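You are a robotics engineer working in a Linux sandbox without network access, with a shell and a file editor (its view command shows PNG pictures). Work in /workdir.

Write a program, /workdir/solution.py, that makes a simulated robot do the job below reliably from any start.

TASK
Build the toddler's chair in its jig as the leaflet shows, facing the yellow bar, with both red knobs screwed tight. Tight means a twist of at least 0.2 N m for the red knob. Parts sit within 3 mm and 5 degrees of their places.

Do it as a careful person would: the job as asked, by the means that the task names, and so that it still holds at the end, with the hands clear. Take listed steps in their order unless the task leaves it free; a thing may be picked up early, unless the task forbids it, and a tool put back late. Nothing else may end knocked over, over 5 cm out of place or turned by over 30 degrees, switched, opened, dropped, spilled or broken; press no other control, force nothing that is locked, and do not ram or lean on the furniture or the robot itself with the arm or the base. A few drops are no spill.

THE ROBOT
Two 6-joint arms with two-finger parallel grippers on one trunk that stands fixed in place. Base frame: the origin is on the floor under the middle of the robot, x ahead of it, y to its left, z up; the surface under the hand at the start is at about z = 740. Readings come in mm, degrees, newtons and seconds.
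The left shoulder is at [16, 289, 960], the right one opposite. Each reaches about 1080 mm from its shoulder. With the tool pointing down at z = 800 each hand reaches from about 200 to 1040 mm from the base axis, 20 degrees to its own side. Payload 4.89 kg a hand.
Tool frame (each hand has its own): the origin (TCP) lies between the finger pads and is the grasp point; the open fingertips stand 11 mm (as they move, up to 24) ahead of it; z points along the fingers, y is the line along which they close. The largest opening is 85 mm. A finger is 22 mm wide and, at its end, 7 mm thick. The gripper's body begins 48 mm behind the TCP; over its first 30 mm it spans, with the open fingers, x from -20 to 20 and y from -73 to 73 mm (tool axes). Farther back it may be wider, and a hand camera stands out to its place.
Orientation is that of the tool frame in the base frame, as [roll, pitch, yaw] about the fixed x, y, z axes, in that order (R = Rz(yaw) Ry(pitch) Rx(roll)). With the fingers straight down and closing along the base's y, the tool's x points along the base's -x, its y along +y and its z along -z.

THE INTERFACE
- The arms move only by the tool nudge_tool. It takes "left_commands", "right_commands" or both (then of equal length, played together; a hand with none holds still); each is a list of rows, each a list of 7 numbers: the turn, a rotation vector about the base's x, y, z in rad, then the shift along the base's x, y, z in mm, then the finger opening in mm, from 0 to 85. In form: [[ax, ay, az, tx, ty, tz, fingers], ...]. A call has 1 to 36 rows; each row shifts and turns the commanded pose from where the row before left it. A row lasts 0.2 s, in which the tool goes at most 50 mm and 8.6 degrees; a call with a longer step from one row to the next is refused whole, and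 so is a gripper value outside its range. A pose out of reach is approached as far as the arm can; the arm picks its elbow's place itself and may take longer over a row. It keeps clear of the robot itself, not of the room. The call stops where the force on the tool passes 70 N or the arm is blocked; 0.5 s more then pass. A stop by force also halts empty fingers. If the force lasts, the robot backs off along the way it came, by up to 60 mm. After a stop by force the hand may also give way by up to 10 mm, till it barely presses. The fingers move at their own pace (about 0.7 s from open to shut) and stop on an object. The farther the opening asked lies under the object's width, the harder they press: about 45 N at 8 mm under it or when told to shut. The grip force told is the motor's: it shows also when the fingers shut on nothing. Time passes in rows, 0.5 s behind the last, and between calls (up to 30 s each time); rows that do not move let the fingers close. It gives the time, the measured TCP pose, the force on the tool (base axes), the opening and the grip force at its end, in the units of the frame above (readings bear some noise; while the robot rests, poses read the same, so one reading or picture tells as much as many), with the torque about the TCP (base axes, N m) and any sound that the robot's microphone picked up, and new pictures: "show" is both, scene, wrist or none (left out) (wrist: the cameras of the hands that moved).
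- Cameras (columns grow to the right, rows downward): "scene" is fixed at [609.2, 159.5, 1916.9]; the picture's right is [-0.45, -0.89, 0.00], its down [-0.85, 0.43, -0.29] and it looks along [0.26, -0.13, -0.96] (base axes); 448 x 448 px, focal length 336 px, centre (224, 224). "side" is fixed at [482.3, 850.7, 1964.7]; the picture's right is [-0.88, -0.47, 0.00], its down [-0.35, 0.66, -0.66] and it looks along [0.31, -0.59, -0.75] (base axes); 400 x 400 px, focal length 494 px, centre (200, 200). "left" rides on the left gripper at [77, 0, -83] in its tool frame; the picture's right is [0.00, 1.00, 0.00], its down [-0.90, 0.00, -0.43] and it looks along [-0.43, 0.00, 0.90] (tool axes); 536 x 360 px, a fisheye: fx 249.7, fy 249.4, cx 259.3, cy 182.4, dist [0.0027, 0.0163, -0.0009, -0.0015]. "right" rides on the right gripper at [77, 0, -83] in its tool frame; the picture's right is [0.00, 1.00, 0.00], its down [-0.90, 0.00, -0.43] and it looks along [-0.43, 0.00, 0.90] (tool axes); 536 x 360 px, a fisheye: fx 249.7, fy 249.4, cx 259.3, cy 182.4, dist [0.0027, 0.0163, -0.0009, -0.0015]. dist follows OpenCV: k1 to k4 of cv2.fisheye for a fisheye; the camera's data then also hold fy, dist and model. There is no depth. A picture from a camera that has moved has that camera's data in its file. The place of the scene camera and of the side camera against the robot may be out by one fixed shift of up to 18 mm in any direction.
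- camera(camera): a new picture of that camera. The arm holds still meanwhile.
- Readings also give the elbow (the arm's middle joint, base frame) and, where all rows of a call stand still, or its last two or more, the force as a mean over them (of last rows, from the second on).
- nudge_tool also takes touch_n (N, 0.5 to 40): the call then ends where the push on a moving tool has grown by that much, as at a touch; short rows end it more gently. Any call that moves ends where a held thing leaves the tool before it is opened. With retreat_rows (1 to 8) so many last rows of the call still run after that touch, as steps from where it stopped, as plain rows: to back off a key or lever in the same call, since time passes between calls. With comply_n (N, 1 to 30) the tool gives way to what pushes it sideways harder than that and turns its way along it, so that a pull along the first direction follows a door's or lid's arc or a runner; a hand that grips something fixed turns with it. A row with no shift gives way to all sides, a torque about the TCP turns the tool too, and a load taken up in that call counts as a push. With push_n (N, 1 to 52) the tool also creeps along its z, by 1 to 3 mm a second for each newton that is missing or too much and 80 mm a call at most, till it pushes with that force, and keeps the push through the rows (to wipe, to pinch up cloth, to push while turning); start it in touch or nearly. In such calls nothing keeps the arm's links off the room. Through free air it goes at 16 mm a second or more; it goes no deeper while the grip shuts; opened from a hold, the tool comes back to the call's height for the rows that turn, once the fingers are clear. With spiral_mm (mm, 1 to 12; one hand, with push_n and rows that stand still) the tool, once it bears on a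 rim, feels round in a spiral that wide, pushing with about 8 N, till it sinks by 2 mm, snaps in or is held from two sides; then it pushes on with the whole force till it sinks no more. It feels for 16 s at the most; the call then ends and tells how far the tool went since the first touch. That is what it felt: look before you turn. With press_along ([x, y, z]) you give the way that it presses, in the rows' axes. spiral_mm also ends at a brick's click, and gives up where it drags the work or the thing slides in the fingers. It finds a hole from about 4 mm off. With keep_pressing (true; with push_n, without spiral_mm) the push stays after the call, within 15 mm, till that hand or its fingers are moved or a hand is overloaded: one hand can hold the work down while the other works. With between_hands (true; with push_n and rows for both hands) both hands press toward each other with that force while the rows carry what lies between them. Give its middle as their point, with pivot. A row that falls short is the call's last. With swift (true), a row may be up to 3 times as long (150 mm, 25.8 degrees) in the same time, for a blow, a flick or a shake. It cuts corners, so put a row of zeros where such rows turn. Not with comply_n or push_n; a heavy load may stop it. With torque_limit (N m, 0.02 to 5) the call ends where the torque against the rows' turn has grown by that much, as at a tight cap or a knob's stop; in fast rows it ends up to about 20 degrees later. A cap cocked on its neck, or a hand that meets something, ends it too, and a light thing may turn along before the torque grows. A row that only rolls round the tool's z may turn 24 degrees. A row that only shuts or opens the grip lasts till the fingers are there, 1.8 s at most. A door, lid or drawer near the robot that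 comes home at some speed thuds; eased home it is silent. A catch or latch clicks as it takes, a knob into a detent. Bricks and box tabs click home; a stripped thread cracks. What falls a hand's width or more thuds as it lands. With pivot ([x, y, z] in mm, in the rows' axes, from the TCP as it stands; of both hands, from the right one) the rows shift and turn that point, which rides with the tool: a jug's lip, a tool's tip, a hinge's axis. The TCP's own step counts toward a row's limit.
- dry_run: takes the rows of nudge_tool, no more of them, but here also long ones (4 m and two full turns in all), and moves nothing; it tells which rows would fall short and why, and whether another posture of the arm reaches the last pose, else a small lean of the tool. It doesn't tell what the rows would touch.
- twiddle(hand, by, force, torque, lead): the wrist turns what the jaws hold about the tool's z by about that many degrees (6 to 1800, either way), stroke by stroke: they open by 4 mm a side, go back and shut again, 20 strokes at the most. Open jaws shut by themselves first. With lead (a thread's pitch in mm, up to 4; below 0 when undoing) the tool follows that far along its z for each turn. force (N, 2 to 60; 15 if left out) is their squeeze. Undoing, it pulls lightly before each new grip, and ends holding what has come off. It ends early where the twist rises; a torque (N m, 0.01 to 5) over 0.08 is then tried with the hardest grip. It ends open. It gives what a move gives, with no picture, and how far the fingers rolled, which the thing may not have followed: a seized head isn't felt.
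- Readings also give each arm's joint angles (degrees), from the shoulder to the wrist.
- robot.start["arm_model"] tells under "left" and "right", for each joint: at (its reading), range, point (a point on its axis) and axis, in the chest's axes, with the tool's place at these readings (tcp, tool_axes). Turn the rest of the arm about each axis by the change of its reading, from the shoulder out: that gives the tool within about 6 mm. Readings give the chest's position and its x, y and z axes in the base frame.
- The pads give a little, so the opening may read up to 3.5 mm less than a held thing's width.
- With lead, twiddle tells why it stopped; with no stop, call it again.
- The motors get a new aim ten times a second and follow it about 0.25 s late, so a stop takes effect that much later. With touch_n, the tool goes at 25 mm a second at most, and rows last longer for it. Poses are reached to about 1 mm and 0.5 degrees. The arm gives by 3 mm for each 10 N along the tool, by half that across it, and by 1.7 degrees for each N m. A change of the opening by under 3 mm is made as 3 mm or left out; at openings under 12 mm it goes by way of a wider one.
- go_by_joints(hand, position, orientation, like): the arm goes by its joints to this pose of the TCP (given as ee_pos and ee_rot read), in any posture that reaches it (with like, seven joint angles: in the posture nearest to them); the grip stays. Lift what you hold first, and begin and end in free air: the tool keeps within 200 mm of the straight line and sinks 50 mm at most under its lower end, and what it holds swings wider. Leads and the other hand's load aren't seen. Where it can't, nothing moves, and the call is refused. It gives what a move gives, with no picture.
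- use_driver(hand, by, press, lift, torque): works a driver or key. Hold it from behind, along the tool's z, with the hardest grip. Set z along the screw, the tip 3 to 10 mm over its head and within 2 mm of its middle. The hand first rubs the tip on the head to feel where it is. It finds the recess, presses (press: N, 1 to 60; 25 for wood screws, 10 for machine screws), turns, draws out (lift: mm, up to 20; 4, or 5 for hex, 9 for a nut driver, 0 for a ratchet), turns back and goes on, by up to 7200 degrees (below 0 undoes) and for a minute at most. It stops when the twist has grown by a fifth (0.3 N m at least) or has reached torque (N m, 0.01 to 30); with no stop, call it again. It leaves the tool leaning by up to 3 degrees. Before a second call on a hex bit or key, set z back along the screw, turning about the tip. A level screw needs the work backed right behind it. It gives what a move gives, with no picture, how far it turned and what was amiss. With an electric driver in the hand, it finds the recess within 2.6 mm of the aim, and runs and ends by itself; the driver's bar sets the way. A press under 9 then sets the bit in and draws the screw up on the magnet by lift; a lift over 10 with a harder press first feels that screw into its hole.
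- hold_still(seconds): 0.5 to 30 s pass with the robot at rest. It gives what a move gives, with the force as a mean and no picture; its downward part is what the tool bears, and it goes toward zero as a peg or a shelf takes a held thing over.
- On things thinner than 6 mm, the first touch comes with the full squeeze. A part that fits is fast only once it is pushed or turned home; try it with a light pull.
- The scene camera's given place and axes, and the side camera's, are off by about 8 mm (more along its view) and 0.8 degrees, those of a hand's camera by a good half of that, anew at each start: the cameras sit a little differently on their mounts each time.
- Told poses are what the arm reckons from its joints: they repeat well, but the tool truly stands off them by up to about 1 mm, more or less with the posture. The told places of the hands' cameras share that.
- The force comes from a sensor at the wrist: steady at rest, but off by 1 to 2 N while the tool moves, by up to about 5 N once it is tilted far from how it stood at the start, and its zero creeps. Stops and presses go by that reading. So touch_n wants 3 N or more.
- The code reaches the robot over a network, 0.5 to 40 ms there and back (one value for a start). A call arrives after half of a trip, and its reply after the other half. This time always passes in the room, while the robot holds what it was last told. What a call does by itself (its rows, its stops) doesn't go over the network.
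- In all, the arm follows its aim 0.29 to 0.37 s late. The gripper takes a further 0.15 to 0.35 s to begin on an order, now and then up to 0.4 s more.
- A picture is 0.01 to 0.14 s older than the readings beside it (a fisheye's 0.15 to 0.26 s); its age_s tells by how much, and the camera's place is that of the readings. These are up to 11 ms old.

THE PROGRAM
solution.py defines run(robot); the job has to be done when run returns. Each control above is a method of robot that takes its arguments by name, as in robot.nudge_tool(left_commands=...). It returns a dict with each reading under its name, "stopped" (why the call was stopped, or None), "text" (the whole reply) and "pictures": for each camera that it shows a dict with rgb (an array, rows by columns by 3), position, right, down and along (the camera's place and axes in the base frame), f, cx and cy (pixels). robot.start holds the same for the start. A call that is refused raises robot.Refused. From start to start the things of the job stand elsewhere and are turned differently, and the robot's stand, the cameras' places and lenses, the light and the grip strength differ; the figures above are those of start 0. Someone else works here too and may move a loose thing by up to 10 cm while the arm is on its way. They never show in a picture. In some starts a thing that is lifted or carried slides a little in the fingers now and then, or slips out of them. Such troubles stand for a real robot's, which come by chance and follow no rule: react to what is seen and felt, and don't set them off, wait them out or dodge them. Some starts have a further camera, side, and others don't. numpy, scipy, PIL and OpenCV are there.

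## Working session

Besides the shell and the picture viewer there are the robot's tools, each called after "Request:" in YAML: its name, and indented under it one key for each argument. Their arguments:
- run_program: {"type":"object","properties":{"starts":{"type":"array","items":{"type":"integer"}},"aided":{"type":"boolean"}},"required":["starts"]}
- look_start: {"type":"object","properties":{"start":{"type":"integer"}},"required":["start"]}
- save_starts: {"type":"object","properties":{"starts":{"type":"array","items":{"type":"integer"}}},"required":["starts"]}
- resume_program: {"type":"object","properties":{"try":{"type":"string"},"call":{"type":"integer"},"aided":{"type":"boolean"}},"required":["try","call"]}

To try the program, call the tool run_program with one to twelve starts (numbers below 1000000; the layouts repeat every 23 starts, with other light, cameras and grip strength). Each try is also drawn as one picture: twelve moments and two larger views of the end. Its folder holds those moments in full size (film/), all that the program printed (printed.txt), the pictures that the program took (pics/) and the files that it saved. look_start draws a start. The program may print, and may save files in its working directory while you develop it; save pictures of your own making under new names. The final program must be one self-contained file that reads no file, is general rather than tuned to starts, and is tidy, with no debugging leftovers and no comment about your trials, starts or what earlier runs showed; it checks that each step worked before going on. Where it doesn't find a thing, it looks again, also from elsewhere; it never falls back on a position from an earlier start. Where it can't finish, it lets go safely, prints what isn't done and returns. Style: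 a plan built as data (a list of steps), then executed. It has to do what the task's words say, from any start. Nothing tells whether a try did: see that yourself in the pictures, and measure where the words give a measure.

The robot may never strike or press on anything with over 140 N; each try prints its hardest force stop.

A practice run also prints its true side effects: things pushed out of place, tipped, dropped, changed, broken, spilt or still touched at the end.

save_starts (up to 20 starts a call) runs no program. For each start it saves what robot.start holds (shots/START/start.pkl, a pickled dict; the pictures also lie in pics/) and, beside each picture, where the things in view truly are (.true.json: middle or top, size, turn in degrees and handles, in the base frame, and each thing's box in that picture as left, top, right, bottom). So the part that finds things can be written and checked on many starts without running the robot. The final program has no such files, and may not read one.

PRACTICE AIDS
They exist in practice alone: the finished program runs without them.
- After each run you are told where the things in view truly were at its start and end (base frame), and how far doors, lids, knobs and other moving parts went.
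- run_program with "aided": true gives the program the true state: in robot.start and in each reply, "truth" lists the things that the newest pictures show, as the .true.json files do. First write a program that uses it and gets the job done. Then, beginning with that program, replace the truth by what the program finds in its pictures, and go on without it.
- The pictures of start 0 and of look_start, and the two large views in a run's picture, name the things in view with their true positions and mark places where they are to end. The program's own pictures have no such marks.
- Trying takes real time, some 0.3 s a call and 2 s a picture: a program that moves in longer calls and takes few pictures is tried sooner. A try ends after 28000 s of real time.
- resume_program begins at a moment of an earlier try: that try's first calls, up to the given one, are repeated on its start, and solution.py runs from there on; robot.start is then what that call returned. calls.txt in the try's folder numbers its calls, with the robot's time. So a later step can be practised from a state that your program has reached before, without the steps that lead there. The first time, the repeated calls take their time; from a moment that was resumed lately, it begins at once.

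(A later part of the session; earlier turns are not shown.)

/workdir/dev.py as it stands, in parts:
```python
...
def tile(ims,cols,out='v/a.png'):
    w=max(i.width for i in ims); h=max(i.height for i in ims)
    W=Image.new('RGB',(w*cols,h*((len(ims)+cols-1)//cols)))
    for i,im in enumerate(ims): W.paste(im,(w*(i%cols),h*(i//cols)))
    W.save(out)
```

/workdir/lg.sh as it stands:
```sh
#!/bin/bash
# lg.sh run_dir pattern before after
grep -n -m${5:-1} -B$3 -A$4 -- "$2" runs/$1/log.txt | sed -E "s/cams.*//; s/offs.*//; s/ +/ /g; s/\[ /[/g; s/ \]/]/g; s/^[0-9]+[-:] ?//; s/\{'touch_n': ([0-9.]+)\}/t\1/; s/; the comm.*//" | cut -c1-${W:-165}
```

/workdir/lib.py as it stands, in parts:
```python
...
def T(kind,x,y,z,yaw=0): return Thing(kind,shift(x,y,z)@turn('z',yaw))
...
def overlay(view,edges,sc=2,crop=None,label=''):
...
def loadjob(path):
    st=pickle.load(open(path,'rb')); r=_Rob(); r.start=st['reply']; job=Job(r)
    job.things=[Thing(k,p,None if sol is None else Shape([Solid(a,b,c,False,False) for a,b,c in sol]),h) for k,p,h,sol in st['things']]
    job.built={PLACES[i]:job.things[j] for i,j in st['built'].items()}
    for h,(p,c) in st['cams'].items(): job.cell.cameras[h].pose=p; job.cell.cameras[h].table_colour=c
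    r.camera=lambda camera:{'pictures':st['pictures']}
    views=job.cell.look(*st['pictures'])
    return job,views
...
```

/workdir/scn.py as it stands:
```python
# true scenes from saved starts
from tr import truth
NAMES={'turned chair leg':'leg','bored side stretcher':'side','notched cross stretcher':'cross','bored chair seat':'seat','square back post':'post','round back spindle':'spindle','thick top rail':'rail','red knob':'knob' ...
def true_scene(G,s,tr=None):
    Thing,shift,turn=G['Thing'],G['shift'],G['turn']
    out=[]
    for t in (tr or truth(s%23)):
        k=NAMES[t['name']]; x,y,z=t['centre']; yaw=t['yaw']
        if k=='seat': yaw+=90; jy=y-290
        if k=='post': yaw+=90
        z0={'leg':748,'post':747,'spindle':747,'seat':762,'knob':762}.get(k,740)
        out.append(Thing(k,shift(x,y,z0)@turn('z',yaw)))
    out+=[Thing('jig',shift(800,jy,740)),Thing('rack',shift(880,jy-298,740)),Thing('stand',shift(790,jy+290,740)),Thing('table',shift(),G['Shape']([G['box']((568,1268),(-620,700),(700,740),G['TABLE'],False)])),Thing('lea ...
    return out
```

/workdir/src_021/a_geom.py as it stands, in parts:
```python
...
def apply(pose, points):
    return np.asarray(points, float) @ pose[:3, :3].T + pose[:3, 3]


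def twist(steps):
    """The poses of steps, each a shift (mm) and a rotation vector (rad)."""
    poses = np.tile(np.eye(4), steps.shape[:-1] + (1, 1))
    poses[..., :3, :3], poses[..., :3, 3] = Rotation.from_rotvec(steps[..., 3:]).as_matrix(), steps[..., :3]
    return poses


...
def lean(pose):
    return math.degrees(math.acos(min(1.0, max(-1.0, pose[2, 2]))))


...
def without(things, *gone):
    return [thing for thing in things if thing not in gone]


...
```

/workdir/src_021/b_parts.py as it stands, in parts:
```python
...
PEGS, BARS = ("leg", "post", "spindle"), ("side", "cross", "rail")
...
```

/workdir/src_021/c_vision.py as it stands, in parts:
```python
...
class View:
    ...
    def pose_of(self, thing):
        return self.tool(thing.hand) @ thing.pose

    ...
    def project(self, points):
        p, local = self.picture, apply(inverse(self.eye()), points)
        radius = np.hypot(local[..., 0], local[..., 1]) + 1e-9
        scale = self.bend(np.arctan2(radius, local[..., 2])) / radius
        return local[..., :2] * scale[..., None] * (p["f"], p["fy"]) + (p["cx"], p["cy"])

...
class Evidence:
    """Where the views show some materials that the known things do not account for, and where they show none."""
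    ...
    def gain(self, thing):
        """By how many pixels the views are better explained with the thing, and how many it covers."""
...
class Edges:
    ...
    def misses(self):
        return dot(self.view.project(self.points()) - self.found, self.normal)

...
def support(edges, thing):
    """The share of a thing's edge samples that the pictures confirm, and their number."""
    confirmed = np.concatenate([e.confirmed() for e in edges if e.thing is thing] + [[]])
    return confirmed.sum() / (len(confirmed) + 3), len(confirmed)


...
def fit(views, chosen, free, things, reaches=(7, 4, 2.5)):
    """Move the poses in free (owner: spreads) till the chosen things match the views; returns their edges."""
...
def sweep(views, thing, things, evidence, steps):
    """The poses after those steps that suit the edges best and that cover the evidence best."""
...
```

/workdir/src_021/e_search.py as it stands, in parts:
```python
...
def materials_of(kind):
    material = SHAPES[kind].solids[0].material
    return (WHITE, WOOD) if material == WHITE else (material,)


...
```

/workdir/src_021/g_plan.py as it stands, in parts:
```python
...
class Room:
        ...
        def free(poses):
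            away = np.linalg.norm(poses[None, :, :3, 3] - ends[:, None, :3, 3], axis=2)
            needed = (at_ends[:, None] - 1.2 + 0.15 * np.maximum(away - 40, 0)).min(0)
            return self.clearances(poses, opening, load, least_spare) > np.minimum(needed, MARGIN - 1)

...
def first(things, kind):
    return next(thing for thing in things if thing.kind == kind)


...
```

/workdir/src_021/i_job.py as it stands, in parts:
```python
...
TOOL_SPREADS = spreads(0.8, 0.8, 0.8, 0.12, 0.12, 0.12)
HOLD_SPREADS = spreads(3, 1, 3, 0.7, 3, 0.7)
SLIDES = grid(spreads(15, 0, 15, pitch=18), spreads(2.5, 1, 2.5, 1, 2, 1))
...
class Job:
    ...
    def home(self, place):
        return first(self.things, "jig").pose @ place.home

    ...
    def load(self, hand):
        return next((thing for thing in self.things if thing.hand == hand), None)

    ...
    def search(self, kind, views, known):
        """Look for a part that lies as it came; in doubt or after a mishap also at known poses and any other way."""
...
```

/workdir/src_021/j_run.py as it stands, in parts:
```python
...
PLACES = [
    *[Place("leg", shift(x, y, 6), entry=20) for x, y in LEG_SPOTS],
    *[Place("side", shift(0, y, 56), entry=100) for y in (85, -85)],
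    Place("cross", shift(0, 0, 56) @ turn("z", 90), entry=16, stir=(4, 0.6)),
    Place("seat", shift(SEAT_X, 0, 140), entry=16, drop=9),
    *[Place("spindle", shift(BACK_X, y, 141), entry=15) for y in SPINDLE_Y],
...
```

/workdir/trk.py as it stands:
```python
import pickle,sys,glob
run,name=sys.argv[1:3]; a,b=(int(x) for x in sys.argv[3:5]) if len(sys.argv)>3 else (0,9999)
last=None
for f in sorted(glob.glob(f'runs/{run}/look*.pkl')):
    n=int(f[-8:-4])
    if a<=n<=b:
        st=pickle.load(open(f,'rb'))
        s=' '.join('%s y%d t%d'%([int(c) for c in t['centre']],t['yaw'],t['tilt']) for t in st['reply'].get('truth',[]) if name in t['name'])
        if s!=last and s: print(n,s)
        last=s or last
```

```bash
cd /workdir && W=190 ./lg.sh 021_start19 "STEP fit a rail" 0 52 1 | grep -v "^look"; python trk.py 021_start19 rail 370 445; python trk.py 021_start19 post 370 445;  python trk.py 021_start19 spindle 370 445
```

```text
STEP fit a rail call 367 real 919 cpu 92 
take rail left score 0.4 [1073.7 146.5 740.] rpy[0. 0. 111.] way [0. 0. 1.] goal [901. 149.8 1046.] rpy[0. 0. 90.]
#368 812s r 31 [559.7 -479.7 1119.8] rpy[-179.9 9.9 -179.5] dev [-0.3 0.3 -0.2] [-0.1 0.1 0.48] F [1.6, 0.1, -0.8] T [-0.02, 0.23, 0.0] g 84.9 
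#369 818s l 16 [845.5 294.5 1383.6] rpy[141. 34.6 143.7] dev [0.2 0.2 0.] [-0.26 -0. 0.04] F [-0.7, -0.6, 1.1] T [0.06, 0.02, 0.09] g 36.0 
#370 820s l 8 [920.4 359.7 1349.1] rpy[133.4 49.3 116.1] dev [-0.3 0.5 0.1] [0.17 -0.22 -0.18] F [-1.3, -0.1, -0.4] T [0.03, -0.16, 0.1] g 36.0 
#371 828s l 34 [1032. 210.4 887.6] rpy[-170.4 -42.1 -83.7] dev [-0.3 -0.7 -0.1] [-0.05 0.17 -0.07] F [-0.8, 0.2, -0.3] T [-0.06, -0.11, 0.09] g 36.0 
#372 830s l 6 [1041.7 231.3 824.7] rpy[180. -54.8 -68.9] dev [0.2 0.9 -0.7] [0.19 0.07 0.1] F [-0.2, -0.8, -0.9] T [-0.04, -0.08, 0.09] g 36.0 
#373 831s l 1 [1041.7 231.3 824.7] rpy[180. -54.8 -68.9] dev [0. 0. 0.] [0. 0. 0.] F [-0.3, -1.0, -0.8] T [-0.01, -0.07, 0.11] g 39.9 
confirm rail True 0.98/196 [1073. 146.8 740.] rpy[0. 0. 111.1]
#375 832s l 3 [1040.8 230.1 805.5] rpy[179.8 -55.3 -68.7] dev [0.1 -0.5 0.1] [-0.32 -0. 0.06] F [-1.4, -0.8, -1.2] T [-0.09, -0.16, 0.21] g 39.9 
#376 836s l 11 t7 [1040.8 230.4 766.3] rpy[-180. -54.8 -68.9] dev [0.1 -0.2 0.9] [0.19 0.07 0.02] F [-0.9, 0.5, -1.0] T [-0.16, -0.11, 0.11] g 39.9 
#377 837s l 1 [1040.7 230.4 766.4] rpy[-180. -54.7 -68.9] dev [-0. -0.2 1.] [0.28 0.11 0.02] F [-0.8, 0.7, -1.1] T [-0.22, -0.13, 0.09] g 24.0 
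#378 839s l 7 [1040.6 230.2 816.] rpy[-179.3 -55. -69.5] dev [-0.1 -0.4 0.6] [0.14 -0.38 -0.] F [-1.5, 0.0, -3.3] T [-0.14, -0.18, 0.18] g 24.0 
#379 846s l 22 [975.7 429.5 1075.7] rpy[-101.6 -35.4 -98.] dev [-0.1 -0.5 0.1] [-0.14 0.22 -0.04] F [-1.9, -1.4, -0.4] T [0.15, 0.11, 0.31] g 24.0 
#380 852s l 25 [826.8 324.9 1174.8] rpy[-143.8 -45. -133.5] dev [0.4 0.7 -0.3] [0.07 -0.19 0.01] F [-0.4, -0.2, -2.6] T [-0.06, -0.06, 0.06] g 24.0 
#381 855s l 12 [901.6 240. 1131.7] rpy[179.8 -55.2 -89.8] dev [0.6 0.4 0.3] [-0.2 0.11 0.06] F [-0.6, -0.1, -3.5] T [-0.19, -0.05, 0.1] g 24.0 
#382 862s r 31 [836.9 77.6 1117.8] rpy[-105.1 0.3 -30.1] dev [0.4 -0.7 0.6] [0.06 0.31 -0.1] F [2.7, 1.6, 2.1] T [-0.28, 0.32, 0.25] g 84.9 
watching
gauge rail ['0.87/401', '0.66/417'] vs home [2.3 -0.9 55.3] rpy[-0.7 -3.9 -0.4] hold [23.7 -0.3 90.2] rpy[179.8 59.2 -179.3] 
#385 865s l 4 [900.6 240.3 1130.2] rpy[178.1 -59.1 -88.] dev [0. 0.5 -0.3] [-0.01 0.15 -0.01] F [-0.8, 0.0, -3.3] T [-0.18, -0.05, 0.13] g 24.0 
gauge rail ['0.83/325', '0.31/404'] vs home [1.1 -1.1 59.7] rpy[-1. -0. -0.] hold [24. -1. 90.] rpy[178.6 59.2 -179.3] 
#388 868s l 3 [899.9 238.8 1130.9] rpy[176.5 -58.8 -86.6] dev [-0. -0.4 0.4] [0.29 -0.19 0.01] F [-1.4, 0.1, -2.7] T [-0.12, -0.09, 0.2] g 24.0 
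#389 869s l 3 [899.9 238.9 1121.6] rpy[176.6 -59.1 -86.7] dev [-0. -0.3 0.1] [-0.01 -0.26 -0.01] F [-0.7, -0.7, -1.9] T [0.03, -0.04, 0.12] g 24.0 
#391 879s l 53 t5 [900.5 239.8 1080.9] rpy[176.9 -59.9 -86.8] dev [0.6 0.6 11.9] [-0.8 -0.45 0.15] F [-0.4, 0.5, -2.1] T [-0.33, -0.17, 0.14] g 24.0 stopped in row 9 (left hand): the force o
#392 887s l 36 [899.6 238.8 1080.6] rpy[175.8 -58.5 -86.1] dev [-0.3 -0.4 1.2] [0.56 0.2 -0.09] F [0.1, 0.1, -1.3] T [-0.12, -0.34, 0.21] g 24.0 
#393 889s l 11 t6 [899.8 239.4 1080.5] rpy[175.9 -58.6 -86.1] dev [-0.1 0.2 11.5] [0.47 0.14 -0.01] F [0.0, -0.5, -1.4] T [-0.17, -0.29, 0.2] g 24.0 stopped in row 6 (left hand): the force o
#394 897s l 36 [899.8 238.5 1079.5] rpy[175.8 -58.9 -85.9] dev [-0.1 -0.7 0.5] [0.17 0.17 0.11] F [0.1, 0.6, -1.1] T [0.01, -0.34, 0.19] g 24.0 
#395 898s l 11 t8 [899.7 239.1 1078.5] rpy[176. -59. -86.1] dev [-0.2 -0.1 9.5] [0.07 0.06 0.08] F [-0.4, 0.9, -1.5] T [-0.2, -0.34, 0.2] g 24.0 stopped in row 7 (left hand): the force on th
#396 906s l 36 [900.1 238.5 1077.8] rpy[176. -58.9 -86.1] dev [0.2 -0.7 0.8] [0.17 0.07 0.08] F [0.1, 0.4, -1.7] T [-0.05, -0.27, 0.14] g 24.0 
insert False
#397 908s l 7 [899.2 238.4 1131.3] rpy[175.4 -59.1 -86.] dev [-0.7 -0.8 0.3] [-0.05 0.36 -0.34] F [-1.5, 0.4, -3.3] T [-0.22, -0.1, 0.19] g 24.0 
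#398 913s r 18 [805.9 150.1 1123.1] rpy[-179.6 -59.8 -0.2] dev [-0.6 0.3 -0.3] [0.2 0.2 0.15] F [1.2, 3.4, 0.8] T [-0.23, 0.21, -0.43] g 84.9 
watching
gauge rail ['0.96/480', '0.29/488'] vs home [-2. 0.5 61.3] rpy[0.2 0.5 0.3] hold [25. -1.7 89.8] rpy[177.6 58.7 179.7] 
#401 916s l 3 [900.3 239.9 1131.1] rpy[176.3 -58.3 -86.8] dev [0.2 -0.2 0.3] [0.31 -0.19 0.23] F [-1.6, 0.7, -2.9] T [-0.19, -0.12, 0.21] g 24.0 
gauge rail ['0.96/460', '0.34/492'] vs home [0.2 -0.6 60.] rpy[-0.4 -0.3 0.2] hold [25.1 -1.9 89.7] rpy[177.4 58.7 179.6] 
#404 918s l 3 [900.1 240. 1130.8] rpy[175.3 -58.7 -86.5] dev [-0.1 0.1 0.1] [-0.13 0.14 -0.31] F [-1.3, -0.3, -3.1] T [-0.13, -0.09, 0.17] g 24.0 
#405 920s l 3 [900.2 240.3 1121.] rpy[175.3 -58.6 -85.9] dev [-0. 0.4 -0.7] [-0.03 0.15 0.29] F [-0.8, -0.3, -2.6] T [-0.07, -0.06, 0.12] g 24.0 
#407 921s l 52 t5 [900.3 240.2 1119.3] rpy[175.4 -58.5 -86.] dev [0.1 0.3 50.1] [0.07 0.1 0.27] F [-1.3, -0.5, -0.2] T [0.0, -0.11, 0.2] g 24.0 stopped in row 7 (left hand): the force on the
#408 929s l 36 [900.4 239.8 1119.3] rpy[175.6 -58.9 -86.7] dev [0.2 -0.1 1.5] [-0.32 -0.03 -0.26] F [-0.5, 0.0, 1.5] T [-0.14, -0.09, 0.14] g 24.0 
#410 931s l 49 t6 [900.1 240. 1117.6] rpy[175.6 -58.7 -86.7] dev [-0.1 0.1 48.4] [-0.12 -0.01 -0.26] F [-1.1, 0.6, -2.4] T [-0.23, -0.08, 0.18] g 24.0 stopped in row 6 (left hand): the force
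#411 939s l 36 [900.4 240.1 1117.4] rpy[175.8 -58.6 -86.4] dev [0.2 0.2 1.3] [-0.01 -0.11 0.21] F [-1.6, -0.4, 3.0] T [-0.07, -0.18, 0.27] g 24.0 
insert False
#412 940s l 4 [900.7 240.2 1129.8] rpy[175.7 -58.5 -86.3] dev [0.5 0.3 -0.2] [0.08 -0.05 0.23] F [-1.8, -0.2, -3.1] T [-0.15, -0.13, 0.23] g 24.0 
#413 945s r 18 [836.6 78.5 1117.6] rpy[-105. 0.1 -30.] dev [0.1 0.2 0.4] [0.05 0.09 0.] F [1.5, 1.9, 1.8] T [-0.27, 0.28, 0.07] g 84.9 thud
watching
gauge rail ['0.91/389', '0.73/391'] vs home [1.4 0.4 54.3] rpy[1.1 -4.9 -0.1] hold [20. -1. 91.4] rpy[178.7 63.5 179.8] 
374 [1073, 147, 757] y-69 t0
384 [901, 151, 1117] y-90 t4
387 [901, 150, 1122] y-90 t1
400 [899, 148, 1123] y-90 t2
403 [900, 150, 1122] y-90 t2
415 [900, 150, 1116] y-90 t5
418 [901, 150, 1122] y-90 t1
421 [899, 149, 1122] y-90 t2
429 [900, 150, 1070] y-90 t6
433 [899, 149, 1114] y-90 t4
436 [900, 150, 1121] y-90 t1
442 [900, 152, 1080] y-90 t13
374 [901, 54, 986] y-90 t0 [901, 246, 986] y-90 t0
400 [901, 54, 986] y-90 t0 [899, 245, 1001] y-90 t2
403 [901, 54, 986] y-90 t0 [900, 245, 1001] y-90 t2
415 [901, 54, 986] y-90 t0 [1023, 264, 751] y-21 t90
429 [899, 52, 987] y-91 t1 [1023, 264, 751] y-21 t90
433 [898, 51, 1001] y-90 t3 [1023, 264, 751] y-21 t90
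442 [898, 52, 1001] y-90 t3 [1023, 264, 751] y-21 t90
374 [901, 102, 971] y-75 t0 [901, 150, 971] y-76 t0 [901, 198, 971] y-92 t0
429 [899, 99, 971] y-76 t0 [900, 147, 971] y-77 t1 [900, 195, 971] y-94 t1
433 [901, 102, 971] y-75 t0 [901, 150, 971] y-76 t0 [901, 198, 971] y-100 t0
442 [901, 102, 971] y-75 t0 [901, 150, 971] y-76 t0 [900, 197, 971] y-100 t1
```

```bash
cd /workdir && cat > ins.py <<'E'
import re,sys,glob,collections
out=collections.defaultdict(list)
for d in sorted(glob.glob('runs/%s_start*'%sys.argv[1])):
    s=d.split('start')[1]; kind=None; seq=[]; inins=False; score=''
    for l in open(d+'/log.txt'):
        if l.startswith('  take'): kind=l.split()[1]; score=l.split('score')[1].split()[0]; seq=[]; g=0
        if l.startswith('  gauge'): inins=True; g+=1
        if l.startswith('  take') or l.startswith('STEP'): inins=False
        m=re.search(r"touch_n': (\d)\}.*?dev \[([^\]]*)\]",l)
        if m and inins: seq.append('%.0f'%float(m[2].split()[2]))
        if l.startswith('  insert'):
            seq.append(l.split()[1][0])
            if 'True' in l: out[kind].append((s,score,g,seq)); seq=[]
        if l.startswith('MISHAP') and seq: out[kind].append((s,score,g,seq+['M'])); seq=[]
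for k,v in out.items():
    odd=[x for x in v if len(x[3])>2 or x[2]>4]
    print(k,len(v),'scores',min(float(x[1]) for x in v),max(float(x[1]) for x in v),' | '.join('%s(%s) g%d %s'%(a,b,g,','.join(c)) for a,b,g,c in odd))
E
python ins.py 021; grep -h "take rail" runs/021_*/log.txt | cut -c1-130; python - <<'E'
import glob,re,collections
d=collections.defaultdict(list)
for f in glob.glob('/workdir/runs/021_*/log.txt'):
    L=open(f).read().split('\n')
    for a,l in zip(L,L[1:]):
        if l.startswith('  confirm') and a.startswith('    look') and 'leaflet' not in l: d[l.split()[1]].append(l.split()[3])
for k,v in d.items(): print(k,len(v),sorted(v)[:9])
E
```

```text
leg 48 scores 6.8 6.9 17(6.9) g2 18,2,T
side 24 scores 3.0 5.5 
cross 12 scores 4.2 6.3 11(6.3) g3 8,0,T | 17(5.9) g3 8,1,T
seat 12 scores 6.1 6.4 11(6.1) g3 4,3,2,T | 9(6.3) g5 13,15,7,F,15,13,13,F,4,2,T
spindle 32 scores 4.2 6.9 
post 20 scores 3.7 6.4 18(6.4) g2 15,2,T | 5(5.7) g5 13,2,T | 7(6.0) g5 2,T | 7(6.4) g2 14,2,T | 8(6.0) g4 16,16,F,13,1,T | 8(6.4) g2 13,1,T
rail 10 scores 0.4 3.8 18(1.3) g3 6,4,T | 19(0.4) g11 12,12,10,F,50,48,F,5,2,F,2,F,M
knob 17 scores 5.4 6.4 15(6.3) g3 9,3,T
  take rail left  score 1.5 [962.5 355.4 740. ] rpy[ 0.   0.  93.3] way [0. 0. 1.] goal [ 900.5    0.9 1046. ] rpy[ 0.   0.  89.8]
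  take rail right  score 0.9 [1057.4  -73.3  740. ] rpy[ 0.   0.  70.7] way [-0.27 -0.77  0.57] goal [ 899.9    0.  1046. ] rpy[ 0
  take rail left  score 4.3 [1047.    94.8  740. ] rpy[  0.    0.  161.2] way [-0.47  0.16  0.87] goal [629. -19. 740.] rpy[ 0.  0
  take rail left  score 3.8 [628.2 -19.4 740. ] rpy[ 0.   0.  90.1] way [-0.    0.82  0.57] goal [ 899.9   99.7 1046. ] rpy[ 0.   
  take rail right  score 1.3 [983.8  44.5 740. ] rpy[ 0.   0.  74.8] way [-0.21 -0.79  0.57] goal [ 900.7   49.1 1046. ] rpy[ 0.  
  take rail left  score 0.4 [1073.7  146.5  740. ] rpy[  0.   0. 111.] way [0. 0. 1.] goal [ 901.   149.8 1046. ] rpy[ 0.  0. 90.]
  take rail left  score 6.0 [705.3 -96.2 740. ] rpy[  0.   0. 120.] way [ 0. -0.  1.] goal [646. -59. 740.] rpy[ 0.  0. 90.]
  take rail left  score 6.0 [647.3 -59.5 740. ] rpy[ 0.   0.  89.8] way [-0. -0.  1.] goal [646. -59. 740.] rpy[ 0.  0. 90.]
  take rail left  score 5.8 [646.  -58.3 740. ] rpy[ 0.   0.  89.9] way [0.   0.26 0.97] goal [646. -59. 740.] rpy[ 0.  0. 90.]
  take rail left  score 5.8 [646.8 -58.6 740. ] rpy[ 0.   0.  89.9] way [0.   0.26 0.97] goal [646. -59. 740.] rpy[ 0.  0. 90.]
  take rail left  score 5.8 [646.5 -59.8 740. ] rpy[ 0.   0.  89.8] way [0.   0.26 0.97] goal [646. -59. 740.] rpy[ 0.  0. 90.]
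  take rail left  score 5.8 [647.6 -59.2 740. ] rpy[ 0.   0.  89.8] way [0.   0.26 0.97] goal [646. -59. 740.] rpy[ 0.  0. 90.]
  take rail left  score 5.8 [645.7 -59.9 740. ] rpy[ 0.   0.  89.5] way [-0. -0.  1.] goal [646. -59. 740.] rpy[ 0.  0. 90.]
  take rail left  score 5.8 [647.1 -58.7 740. ] rpy[ 0.   0.  89.9] way [-0. -0.  1.] goal [646. -59. 740.] rpy[ 0.  0. 90.]
  take rail left  score 5.8 [647.1 -59.4 740. ] rpy[ 0.  0. 90.] way [-0. -0.  1.] goal [646. -59. 740.] rpy[ 0.  0. 90.]
  take rail left  score 5.8 [647.8 -59.6 740. ] rpy[ 0.  0. 90.] way [ 0. -0.  1.] goal [646. -59. 740.] rpy[ 0.  0. 90.]
  take rail left  score 5.6 [645.6 -61.6 740. ] rpy[ 0.   0.  90.1] way [-0.    0.26  0.97] goal [646. -59. 740.] rpy[ 0.  0. 90.]
  take rail left  score 2.6 [648.1 -61.7 740. ] rpy[ 0.   0.  90.6] way [ 0. -0.  1.] goal [646. 396. 740.] rpy[ 0.  0. 90.]
  take rail left  score 3.0 [963.5 353.3 740. ] rpy[ 0.   0.  82.9] way [-0.06 -0.5   0.87] goal [969. 169. 740.] rpy[  0.   0. -9
  take rail left  score 2.9 [969.4 166.5 740. ] rpy[  0.    0.  -90.3] way [0.   0.82 0.57] goal [ 900.3   49.  1046. ] rpy[  0.  
  take rail left  score 1.8 [912.9 394.1 740. ] rpy[  0.    0.  146.6] way [-0.75  0.49  0.44] goal [ 900.3   49.  1046. ] rpy[ 0.
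  take rail left  score 1.8 [912.8 394.3 740. ] rpy[  0.    0.  146.6] way [-0.68  0.45  0.57] goal [ 900.3   49.  1046. ] rpy[ 0.
  take rail left  score 3.3 [1046.4   18.3  740. ] rpy[  0.    0.  173.1] way [-0.5   0.06  0.87] goal [995. 105. 740.] rpy[  0.  
  take rail left  score 5.0 [917.9 181.  740. ] rpy[  0.    0.  170.7] way [-0.  0.  1.] goal [626.  90. 740.] rpy[ 0.  0. 90.]
  take rail left  score 3.8 [625.6  89.1 740. ] rpy[ 0.   0.  90.2] way [-0.    0.82  0.57] goal [ 900.    50.4 1046. ] rpy[ 0.  0
  take rail left  score 3.3 [934.6 312.7 740. ] rpy[ 0.   0.  88.4] way [0.02 0.82 0.57] goal [ 899.9   50.3 1046. ] rpy[ 0.   0. 
  take rail left  score 4.5 [1061.8   66.2  740. ] rpy[  0.   0. 146.] way [-0.59  0.4   0.71] goal [ 609. -286.  740.] rpy[ 0.  0
  take rail left  score 3.8 [ 610.2 -285.4  740. ] rpy[ 0.   0.  90.3] way [-0.    0.82  0.57] goal [ 901.3   49.7 1046. ] rpy[ 0.
  take rail left  score 2.0 [965.5 308.3 740. ] rpy[ 0.  0. 95.] way [-0.07  0.82  0.57] goal [ 899.1    0.6 1046. ] rpy[ 0.   0. 
leg 48 ['0.70/110', '0.70/125', '0.71/110', '0.74/111', '0.74/120', '0.76/114', '0.76/129', '0.77/121', '0.78/101']
side 25 ['0.84/149', '0.92/277', '0.94/263', '0.95/258', '0.96/267', '0.96/275', '0.97/277', '0.98/227', '0.98/236']
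cross 25 ['0.62/170', '0.62/171', '0.71/105', '0.83/154', '0.87/131', '0.89/276', '0.95/184', '0.95/196', '0.96/133']
seat 13 ['0.12/270', '0.76/229', '0.76/242', '0.80/267', '0.80/283', '0.81/262', '0.81/278', '0.81/290', '0.82/260']
spindle 38 ['0.83/147', '0.84/143', '0.85/148', '0.87/155', '0.89/138', '0.89/139', '0.89/139', '0.89/145', '0.89/148']
post 30 ['0.04/165', '0.82/174', '0.84/186', '0.86/139', '0.86/170', '0.86/187', '0.87/186', '0.87/194', '0.88/153']
rail 46 ['0.76/232', '0.84/180', '0.85/198', '0.93/237', '0.94/128', '0.94/145', '0.95/202', '0.96/206', '0.97/189']
knob 32 ['0.00/79', '0.62/82', '0.66/74', '0.68/74', '0.71/72', '0.71/77', '0.72/75', '0.72/76', '0.72/79']
```

```bash
cd /workdir && for s in 13 15 17 20; do echo "== $s"; W=125 ./lg.sh 021_start$s "MISHAP.*slipped" 3 0 2 | grep -v "^look\|^confirm" ; done; python trk.py 021_start13 spindle 280 400;  python trk.py 021_start15 post 330 700; python trk.py 021_start17 side 100 200; python trk.py 021_start20 rail 350 520
```

```text
== 13
#273 614s r 1 [913.9 -259.5 862.5] rpy[-179.9 50.1 -119.8] dev [0.1 -0.5 -0.4] [0.05 -0.11 -0.05] F [-0.9, -1.9, -1.5] T [0.3
#274 616s r 7 [914.1 -259.4 912.3] rpy[-179.8 50.1 -119.8] dev [0.3 -0.4 -0.6] [0.02 -0.16 -0.13] F [-1.1, -1.5, -2.2] T [0.3
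#275 618s r 7 [843.8 -259. 952.2] rpy[-179.9 50.1 -119.8] dev [-0.3 0.4 -0.1] [0.03 0.06 0.08] F [-0.7, -1.6, -2.2] T [0.37, 
MISHAP the part slipped out of the fingers
--
#350 832s r 1 [900.3 -184. 908.8] rpy[179.9 50.5 -179.4] dev [-0.1 0.4 0.2] [0.07 -0.5 -0.07] F [-1.2, -1.4, -2.3] T [0.2, -0
#351 834s r 7 [900.5 -184.2 958.4] rpy[179.9 50.4 -179.4] dev [0.1 0.2 -0.2] [0.07 -0.4 -0.07] F [-0.8, -1.5, -2.8] T [0.24, 
#352 836s r 7 [830. -183.6 998.5] rpy[179.9 50.4 -179.4] dev [-0.5 0.6 0.1] [0. 0. 0.] F [-0.9, -1.3, -2.9] T [0.21, -0.31, 0
MISHAP the part slipped out of the fingers
== 15
#374 838s r 7 [908. -232.5 947.4] rpy[-179.3 50.1 173.9] dev [-0.3 0.1 0.5] [-0.46 -0.05 -0.21] F [0.4, -0.5, -1.2] T [0.03, 
#375 840s r 9 [837.7 -232.2 1047.1] rpy[-179.3 50.1 173.9] dev [-0.3 0.3 -0.3] [0. 0. 0.] F [0.5, 0.0, -0.9] T [0.0, 0.0, -0.
#376 845s r 21 [825.1 96.6 1099.3] rpy[179.2 50.1 179.7] dev [-0.2 0.6 -0.6] [0.51 -0.1 0.33] F [0.5, -0.3, -0.6] T [0.01, 0.
MISHAP the post slipped out
STEP clear the hands call 376 real 918 cpu 104 
MISHAP the part slipped out of the fingers
== 17
#162 375s r 10 t7 [758.7 -430.3 766.6] rpy[-180. -0.1 -170.6] dev [-0.2 0.1 1.] [-0.02 0.1 -0.19] F [0.2, -0.3, 0.5] T [0.05,
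#163 377s r 1 [758.7 -430.3 766.6] rpy[-180. -0.1 -170.6] dev [-0.2 0.1 1.] [-0.02 0.1 -0.19] F [0.4, -0.2, 0.5] T [0.03, -0.
#164 379s r 7 [758.7 -430.5 816.4] rpy[-180. -0.1 -170.6] dev [-0.2 -0.1 0.8] [-0.02 0.1 -0.19] F [-0.1, -0.1, -0.5] T [-0.01
MISHAP the part slipped out of the fingers
== 20
#375 860s l 11 t7 [969. 187.7 765.2] rpy[179.8 -55.2 -89.9] dev [0.2 0.9 -0.2] [-0.2 0.11 0.14] F [-2.1, 5.2, 0.1] T [-0.44, 
#376 862s l 1 [969.1 187.7 765.5] rpy[179.8 -54.8 -89.9] dev [0.3 0.9 0.1] [0.2 0.11 0.14] F [-2.8, 6.1, 0.6] T [-1.06, -0.3,
#377 864s l 7 [969.5 187.3 814.5] rpy[179.8 -54.8 -89.9] dev [0.7 0.5 -0.9] [0.2 0.11 0.14] F [-1.6, 4.1, -1.7] T [-0.41, -0.
MISHAP the part slipped out of the fingers
280 [836, -116, 793] y-146 t67 [900, 50, 971] y-75 t0 [901, 98, 971] y-89 t0
331 [916, -168, 852] y-90 t0 [916, -234, 852] y-90 t0
382 [916, -168, 852] y-90 t0 [625, -134, 751] y-163 t90
415 [899, 95, 1015] y-179 t1 [625, -134, 751] y-163 t90
420 [901, 96, 987] y179 t0 [625, -134, 751] y-163 t90
424 [901, 96, 986] y179 t0 [625, -134, 751] y-163 t90
439 [901, 96, 986] y179 t0 [706, -249, 751] y120 t90
451 [901, 96, 986] y179 t0 [902, -96, 1015] y0 t2
454 [901, 96, 986] y179 t0 [900, -96, 1015] y0 t0
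459 [901, 96, 986] y179 t0 [901, -96, 986] y0 t0
484 [901, 96, 986] y180 t0 [901, -96, 987] y0 t0
488 [901, 96, 986] y179 t0 [901, -96, 986] y0 t0
511 [900, 96, 986] y180 t0 [901, -96, 986] y0 t0
515 [901, 96, 986] y180 t0 [901, -96, 986] y0 t0
535 [901, 96, 986] y180 t0 [901, -96, 986] y-1 t0
539 [901, 96, 986] y180 t0 [901, -96, 986] y0 t0
664 [901, 96, 986] y178 t0 [901, -96, 986] y0 t0
100 [782, -427, 748] y-170 t0 [738, -149, 748] y-90 t0
144 [782, -427, 748] y-170 t0 [798, 185, 919] y0 t1
150 [782, -427, 748] y-170 t0 [800, 185, 804] y0 t0
169 [773, -412, 748] y-169 t0 [800, 185, 804] y0 t0
358 [969, 167, 757] y90 t0
382 [912, 395, 757] y147 t0
447 [900, 49, 1123] y90 t0
453 [900, 49, 1063] y90 t0
457 [900, 50, 1063] y90 t0
479 [900, 49, 1063] y90 t0
483 [900, 50, 1063] y90 t0
508 [901, 50, 1063] y90 t0
```

```bash
cd /workdir && cat > t/b2.py <<'E'
from lib import *
import sys
MID={'leg':75,'side':8,'cross':8,'seat':8,'post':105.5,'spindle':90,'rail':17,'knob':12.5}
rows=[r for r in pickle.load(open('v/gauges.pkl','rb')) if r[2]]; part_no=int(sys.argv[1]); out=[]
rng=np.random.default_rng(part_no)
for i,(f,k,new,c,tilt,yaw) in enumerate(rows):
    if i%2!=part_no or (k=='leg' and i%8>1): continue
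    job,views=loadjob(f); part=next(t for t in job.things if t.hand)
    place=min([p for p in PLACES if p.kind==k and p not in job.built],key=lambda p:np.linalg.norm((job.home(p)-views[0].pose_of(part))[:2,3]))
    marks=job.marks(place); free={o:TOOL_SPREADS for o in views[0].offsets.values()}
    free.update({cam:0.5*TOOL_SPREADS for cam in job.cell.cameras.values()})
    fit(views,marks,free,job.things,(5,3)); P0=part.pose
    ev=Evidence(views,without(job.things,part),materials_of(k),2)
    jig=first(job.things,'jig').pose; jt=np.array([800,round(jig[1,3]/50)*50,740])
    for pert in (0,1):
        a=rng.uniform(0,6.3); r=rng.uniform(5,14)*pert
        part.pose=twist(np.array([r*np.cos(a),0,r*np.sin(a),0,pert*(k!='knob')*rng.uniform(-.15,.15),0]))@P0
        steps=SLIDES if k!='knob' else SLIDES[SLIDES[:,4]==0]
        if k in BARS: steps=np.vstack([steps,np.outer(np.arange(-100,101,2.5),[*part.pose[:3,0],0,0,0])])
        feats=[]
        for part.pose in (part.pose,*sweep(views,part,job.things,ev,steps)):
            E=fit(views,[part],{part:HOLD_SPREADS*((1,1,1,0,0,0) if k=='knob' else 1)},job.things); sh,n=support(E,part); g,area=ev.gain(part)
            B=views[0].pose_of(part); e=apply(B,(0,0,MID[k]))-(c-jt+jig[:3,3])
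            wsum=sum((e_.weight*(np.abs(e_.misses())<1.3)).sum() for e_ in E)
            feats.append((g,area,sh,n,wsum,np.hypot(*e[:2]),e[2],lean(B)-tilt))
        out.append((f,k,pert,np.array(feats)))
pickle.dump(out,open(f'v/b2_{part_no}.pkl','wb'))
E
time (./py t/b2.py 0 & ./py t/b2.py 1; wait)
cat > t/b3.py <<'E'
import pickle,numpy as np,collections
D=pickle.load(open('v/b2_0.pkl','rb'))+pickle.load(open('v/b2_1.pkl','rb'))
def ev(name,score,show=False):
    bad=collections.Counter(); 
    for f,k,p,F in D:
        s=score(*F.T[:5]); b=F[np.argmax(s)]
        if b[5]>2.5 or abs(b[6])>4.5 or abs(b[7])>2.5:
            bad[p,k]+=1
            if show: print(f[9:-4],k,p,np.argmax(s),F.round(1).tolist())
    print(name,sum(v for (p,k),v in bad.items() if not p),sum(v for (p,k),v in bad.items() if p),dict(bad))
if __name__=='__main__':
    print(len(D))
    h=np.array([0,1,1])
    ev('first',lambda g,a,s,n,w:-h)
    ev('old',lambda g,a,s,n,w:g+12*s*n)
    for m in (0.01,0.02,0.04,0.08):
        ev('old %g'%m,lambda g,a,s,n,w:(g+12*s*n)*(1-m*h))
        ev('find %g'%m,lambda g,a,s,n,w:0.7*s+0.3*g/(a+100)-m*h)
        ev('rel %g'%m,lambda g,a,s,n,w:0.5*s+0.5*g/a.max()-m*h)
        ev('relw %g'%m,lambda g,a,s,n,w:0.5*w/n.max()+0.5*g/a.max()-m*h)
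    bad=sum(all((F[:,5]>2.5)|(abs(F[:,6])>4.5)|(abs(F[:,7])>2.5)) for f,k,p,F in D); print('oracle',bad)
E
./py t/b3.py
```

```text
278
first 3 100 {(1, 'leg'): 6, (1, 'side'): 19, (1, 'cross'): 12, (1, 'spindle'): 24, (1, 'post'): 15, (1, 'knob'): 11, (0, 'cross'): 2, (1, 'seat'): 9, (1, 'rail'): 4, (0, 'rail'): 1}
old 4 16 {(1, 'spindle'): 6, (1, 'cross'): 4, (0, 'post'): 3, (0, 'cross'): 1, (1, 'post'): 5, (1, 'seat'): 1}
old 0.01 2 17 {(1, 'spindle'): 6, (1, 'cross'): 4, (0, 'cross'): 2, (1, 'post'): 6, (1, 'seat'): 1}
find 0.01 1 14 {(1, 'spindle'): 5, (1, 'cross'): 4, (0, 'cross'): 1, (1, 'post'): 4, (1, 'seat'): 1}
rel 0.01 2 15 {(1, 'spindle'): 5, (1, 'cross'): 4, (0, 'cross'): 1, (1, 'post'): 4, (1, 'seat'): 1, (0, 'knob'): 1, (1, 'knob'): 1}
relw 0.01 2 16 {(1, 'spindle'): 5, (1, 'cross'): 4, (0, 'cross'): 2, (1, 'post'): 5, (1, 'seat'): 1, (1, 'knob'): 1}
old 0.02 2 16 {(1, 'spindle'): 6, (1, 'cross'): 4, (0, 'cross'): 2, (1, 'post'): 5, (1, 'seat'): 1}
find 0.02 1 15 {(1, 'spindle'): 5, (1, 'cross'): 5, (0, 'cross'): 1, (1, 'post'): 4, (1, 'seat'): 1}
rel 0.02 2 16 {(1, 'spindle'): 5, (1, 'cross'): 5, (0, 'cross'): 1, (1, 'post'): 4, (1, 'seat'): 1, (0, 'knob'): 1, (1, 'knob'): 1}
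relw 0.02 2 16 {(1, 'spindle'): 5, (1, 'cross'): 4, (0, 'cross'): 2, (1, 'post'): 5, (1, 'seat'): 1, (1, 'knob'): 1}
old 0.04 2 24 {(1, 'cross'): 9, (1, 'spindle'): 6, (1, 'post'): 8, (0, 'cross'): 2, (1, 'seat'): 1}
find 0.04 1 16 {(1, 'spindle'): 5, (1, 'cross'): 6, (0, 'cross'): 1, (1, 'post'): 4, (1, 'seat'): 1}
rel 0.04 2 18 {(1, 'spindle'): 5, (1, 'cross'): 6, (0, 'cross'): 2, (1, 'post'): 5, (1, 'seat'): 1, (1, 'knob'): 1}
relw 0.04 2 21 {(1, 'spindle'): 5, (1, 'cross'): 6, (1, 'post'): 8, (0, 'cross'): 2, (1, 'seat'): 1, (1, 'knob'): 1}
old 0.08 2 29 {(1, 'cross'): 11, (1, 'spindle'): 6, (1, 'post'): 9, (0, 'cross'): 2, (1, 'seat'): 2, (1, 'leg'): 1}
find 0.08 2 21 {(1, 'cross'): 8, (1, 'spindle'): 5, (1, 'post'): 7, (0, 'cross'): 2, (1, 'seat'): 1}
rel 0.08 2 25 {(1, 'cross'): 9, (1, 'spindle'): 5, (1, 'post'): 9, (0, 'cross'): 2, (1, 'seat'): 1, (1, 'knob'): 1}
relw 0.08 2 27 {(1, 'cross'): 10, (1, 'spindle'): 5, (1, 'post'): 9, (0, 'cross'): 2, (1, 'seat'): 1, (1, 'knob'): 1, (1, 'leg'): 1}
oracle 15
real	1m34.109s
user	2m54.198s
sys	0m10.553s
/workdir/t/b3.py:19: RuntimeWarning: invalid value encountered in divide
  ev('rel %g'%m,lambda g,a,s,n,w:0.5*s+0.5*g/a.max()-m*h)
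/workdir/t/b3.py:20: RuntimeWarning: invalid value encountered in divide
  ev('relw %g'%m,lambda g,a,s,n,w:0.5*w/n.max()+0.5*g/a.max()-m*h)
```

```bash
cd /workdir && cat > t/b4.py <<'E'
exec(open('t/b3.py').read().split("if __name__")[0])
h=np.array([0,1,1])
for f,k,p,F in D:
    s=0.7*F[:,2]+0.3*F[:,0]/(F[:,1]+100)-0.02*h; b=F[np.argmax(s)]
    if b[5]>2.5 or abs(b[6])>4.5 or abs(b[7])>2.5: print(f[9:-4],k,p,np.argmax(s),s.round(2),F[:,5:].round(0).tolist())
E
./py t/b4.py; cat > t/v2.py <<'E'
from lib import *
import sys
ims=[]
for f in sys.argv[1:]:
    job,views=loadjob('runs/'+f.split(':')[0]+'/look%04d.pkl'%int(f.split(':')[1]))
    part=next(t for t in job.things if t.hand)
    place=min([p for p in PLACES if p.kind==part.kind and p not in job.built],key=lambda p:np.linalg.norm((job.home(p)-views[0].pose_of(part))[:2,3]))
    free={o:TOOL_SPREADS for o in views[0].offsets.values()}
    fit(views,job.marks(place),free,job.things,(5,3)); E=fit(views,[part],{part:HOLD_SPREADS},job.things)
    for v in views:
        c=v.project(apply(v.pose_of(part),(0,0,10))); ims.append(overlay(v,E,5,[int(c[0]-35),int(c[1]-35),int(c[0]+35),int(c[1]+35)],f))
tile(ims,4)
E
./py t/v2.py 021_start4:315 021_start5:320 021_start7:254 021_start8:322 2>&1 | tail -3; grep -B1 "gauge spindle" runs/021_start7/log.txt | head -2 | cut -c1-50;  grep -B1 "gauge post" runs/021_start8/log.txt | head -2 | cut -c1-50
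```

```text
start11/look0257 spindle 1 0 [0.77 0.72 0.65] [[1.0, -15.0, 0.0], [1.0, -15.0, 1.0], [1.0, -23.0, 1.0]]
start11/look0353 spindle 1 1 [0.38 0.74 0.73] [[11.0, -6.0, 1.0], [1.0, -19.0, -0.0], [1.0, -21.0, -0.0]]
start15/look0354 spindle 1 2 [0.47 0.77 0.78] [[5.0, -5.0, 1.0], [1.0, -10.0, -0.0], [1.0, -13.0, -0.0]]
start17/look0231 cross 1 1 [0.81 0.83 0.47] [[11.0, -0.0, 1.0], [7.0, -0.0, 1.0], [8.0, -12.0, 19.0]]
start19/look0177 cross 1 0 [0.83 0.8  0.8 ] [[8.0, 0.0, 1.0], [10.0, 0.0, 0.0], [7.0, -1.0, 1.0]]
start4/look0203 cross 0 2 [0.52 0.51 0.52] [[60.0, -0.0, 1.0], [60.0, -0.0, 1.0], [58.0, -8.0, 9.0]]
start4/look0203 cross 1 2 [0.45 0.51 0.53] [[72.0, -0.0, 1.0], [60.0, -0.0, 1.0], [58.0, -7.0, 7.0]]
start5/look0295 spindle 1 0 [0.74 0.71 0.71] [[0.0, -7.0, -0.0], [0.0, -8.0, -0.0], [0.0, -11.0, -1.0]]
start5/look0378 post 1 1 [0.46 0.78 0.7 ] [[12.0, -5.0, 8.0], [1.0, -12.0, 0.0], [0.0, -5.0, 1.0]]
start7/look0219 seat 1 1 [0.38 0.52 0.27] [[27.0, 4.0, -1.0], [8.0, 2.0, -1.0], [58.0, 4.0, -1.0]]
start7/look0321 post 1 2 [0.79 0.77 0.82] [[1.0, -16.0, 1.0], [2.0, -16.0, 0.0], [1.0, -14.0, 2.0]]
start8/look0313 post 1 0 [0.85 0.84 0.78] [[2.0, -8.0, 1.0], [2.0, -8.0, 0.0], [1.0, -18.0, 4.0]]
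start11/look0376 post 1 1 [0.66 0.8  0.54] [[1.0, -3.0, 7.0], [0.0, -5.0, -0.0], [11.0, -22.0, 2.0]]
start4/look0261 cross 1 1 [0.52 0.73 0.35] [[11.0, 3.0, 7.0], [13.0, -0.0, 1.0], [28.0, -10.0, 25.0]]
start4/look0315 spindle 1 1 [0.57 0.76 0.68] [[5.0, -5.0, 3.0], [1.0, -16.0, 0.0], [1.0, -25.0, 1.0]]
start8/look0191 cross 1 0 [0.83 0.83 0.32] [[8.0, 0.0, 1.0], [1.0, -0.0, 0.0], [18.0, -15.0, 14.0]]
    st=pickle.load(open(path,'rb')); r=_Rob(); r.start=st['reply']; job=Job(r)
                   ~~~~^^^^^^^^^^^
FileNotFoundError: [Errno 2] No such file or directory: 'runs/021_start7/look0254.pkl'
    look0247 ('left', 'right')
  gauge spindle ['0.86/216', '0.83/217'] vs home [
    look0313 ('left', 'right')
  gauge post ['0.89/197', '0.77/214'] vs home [ 3.
```

```bash
cd /workdir && ./py t/v2.py 021_start4:315 021_start5:320 021_start7:247 021_start8:313 021_start11:257 021_start11:353
```

```text
(no output)
```

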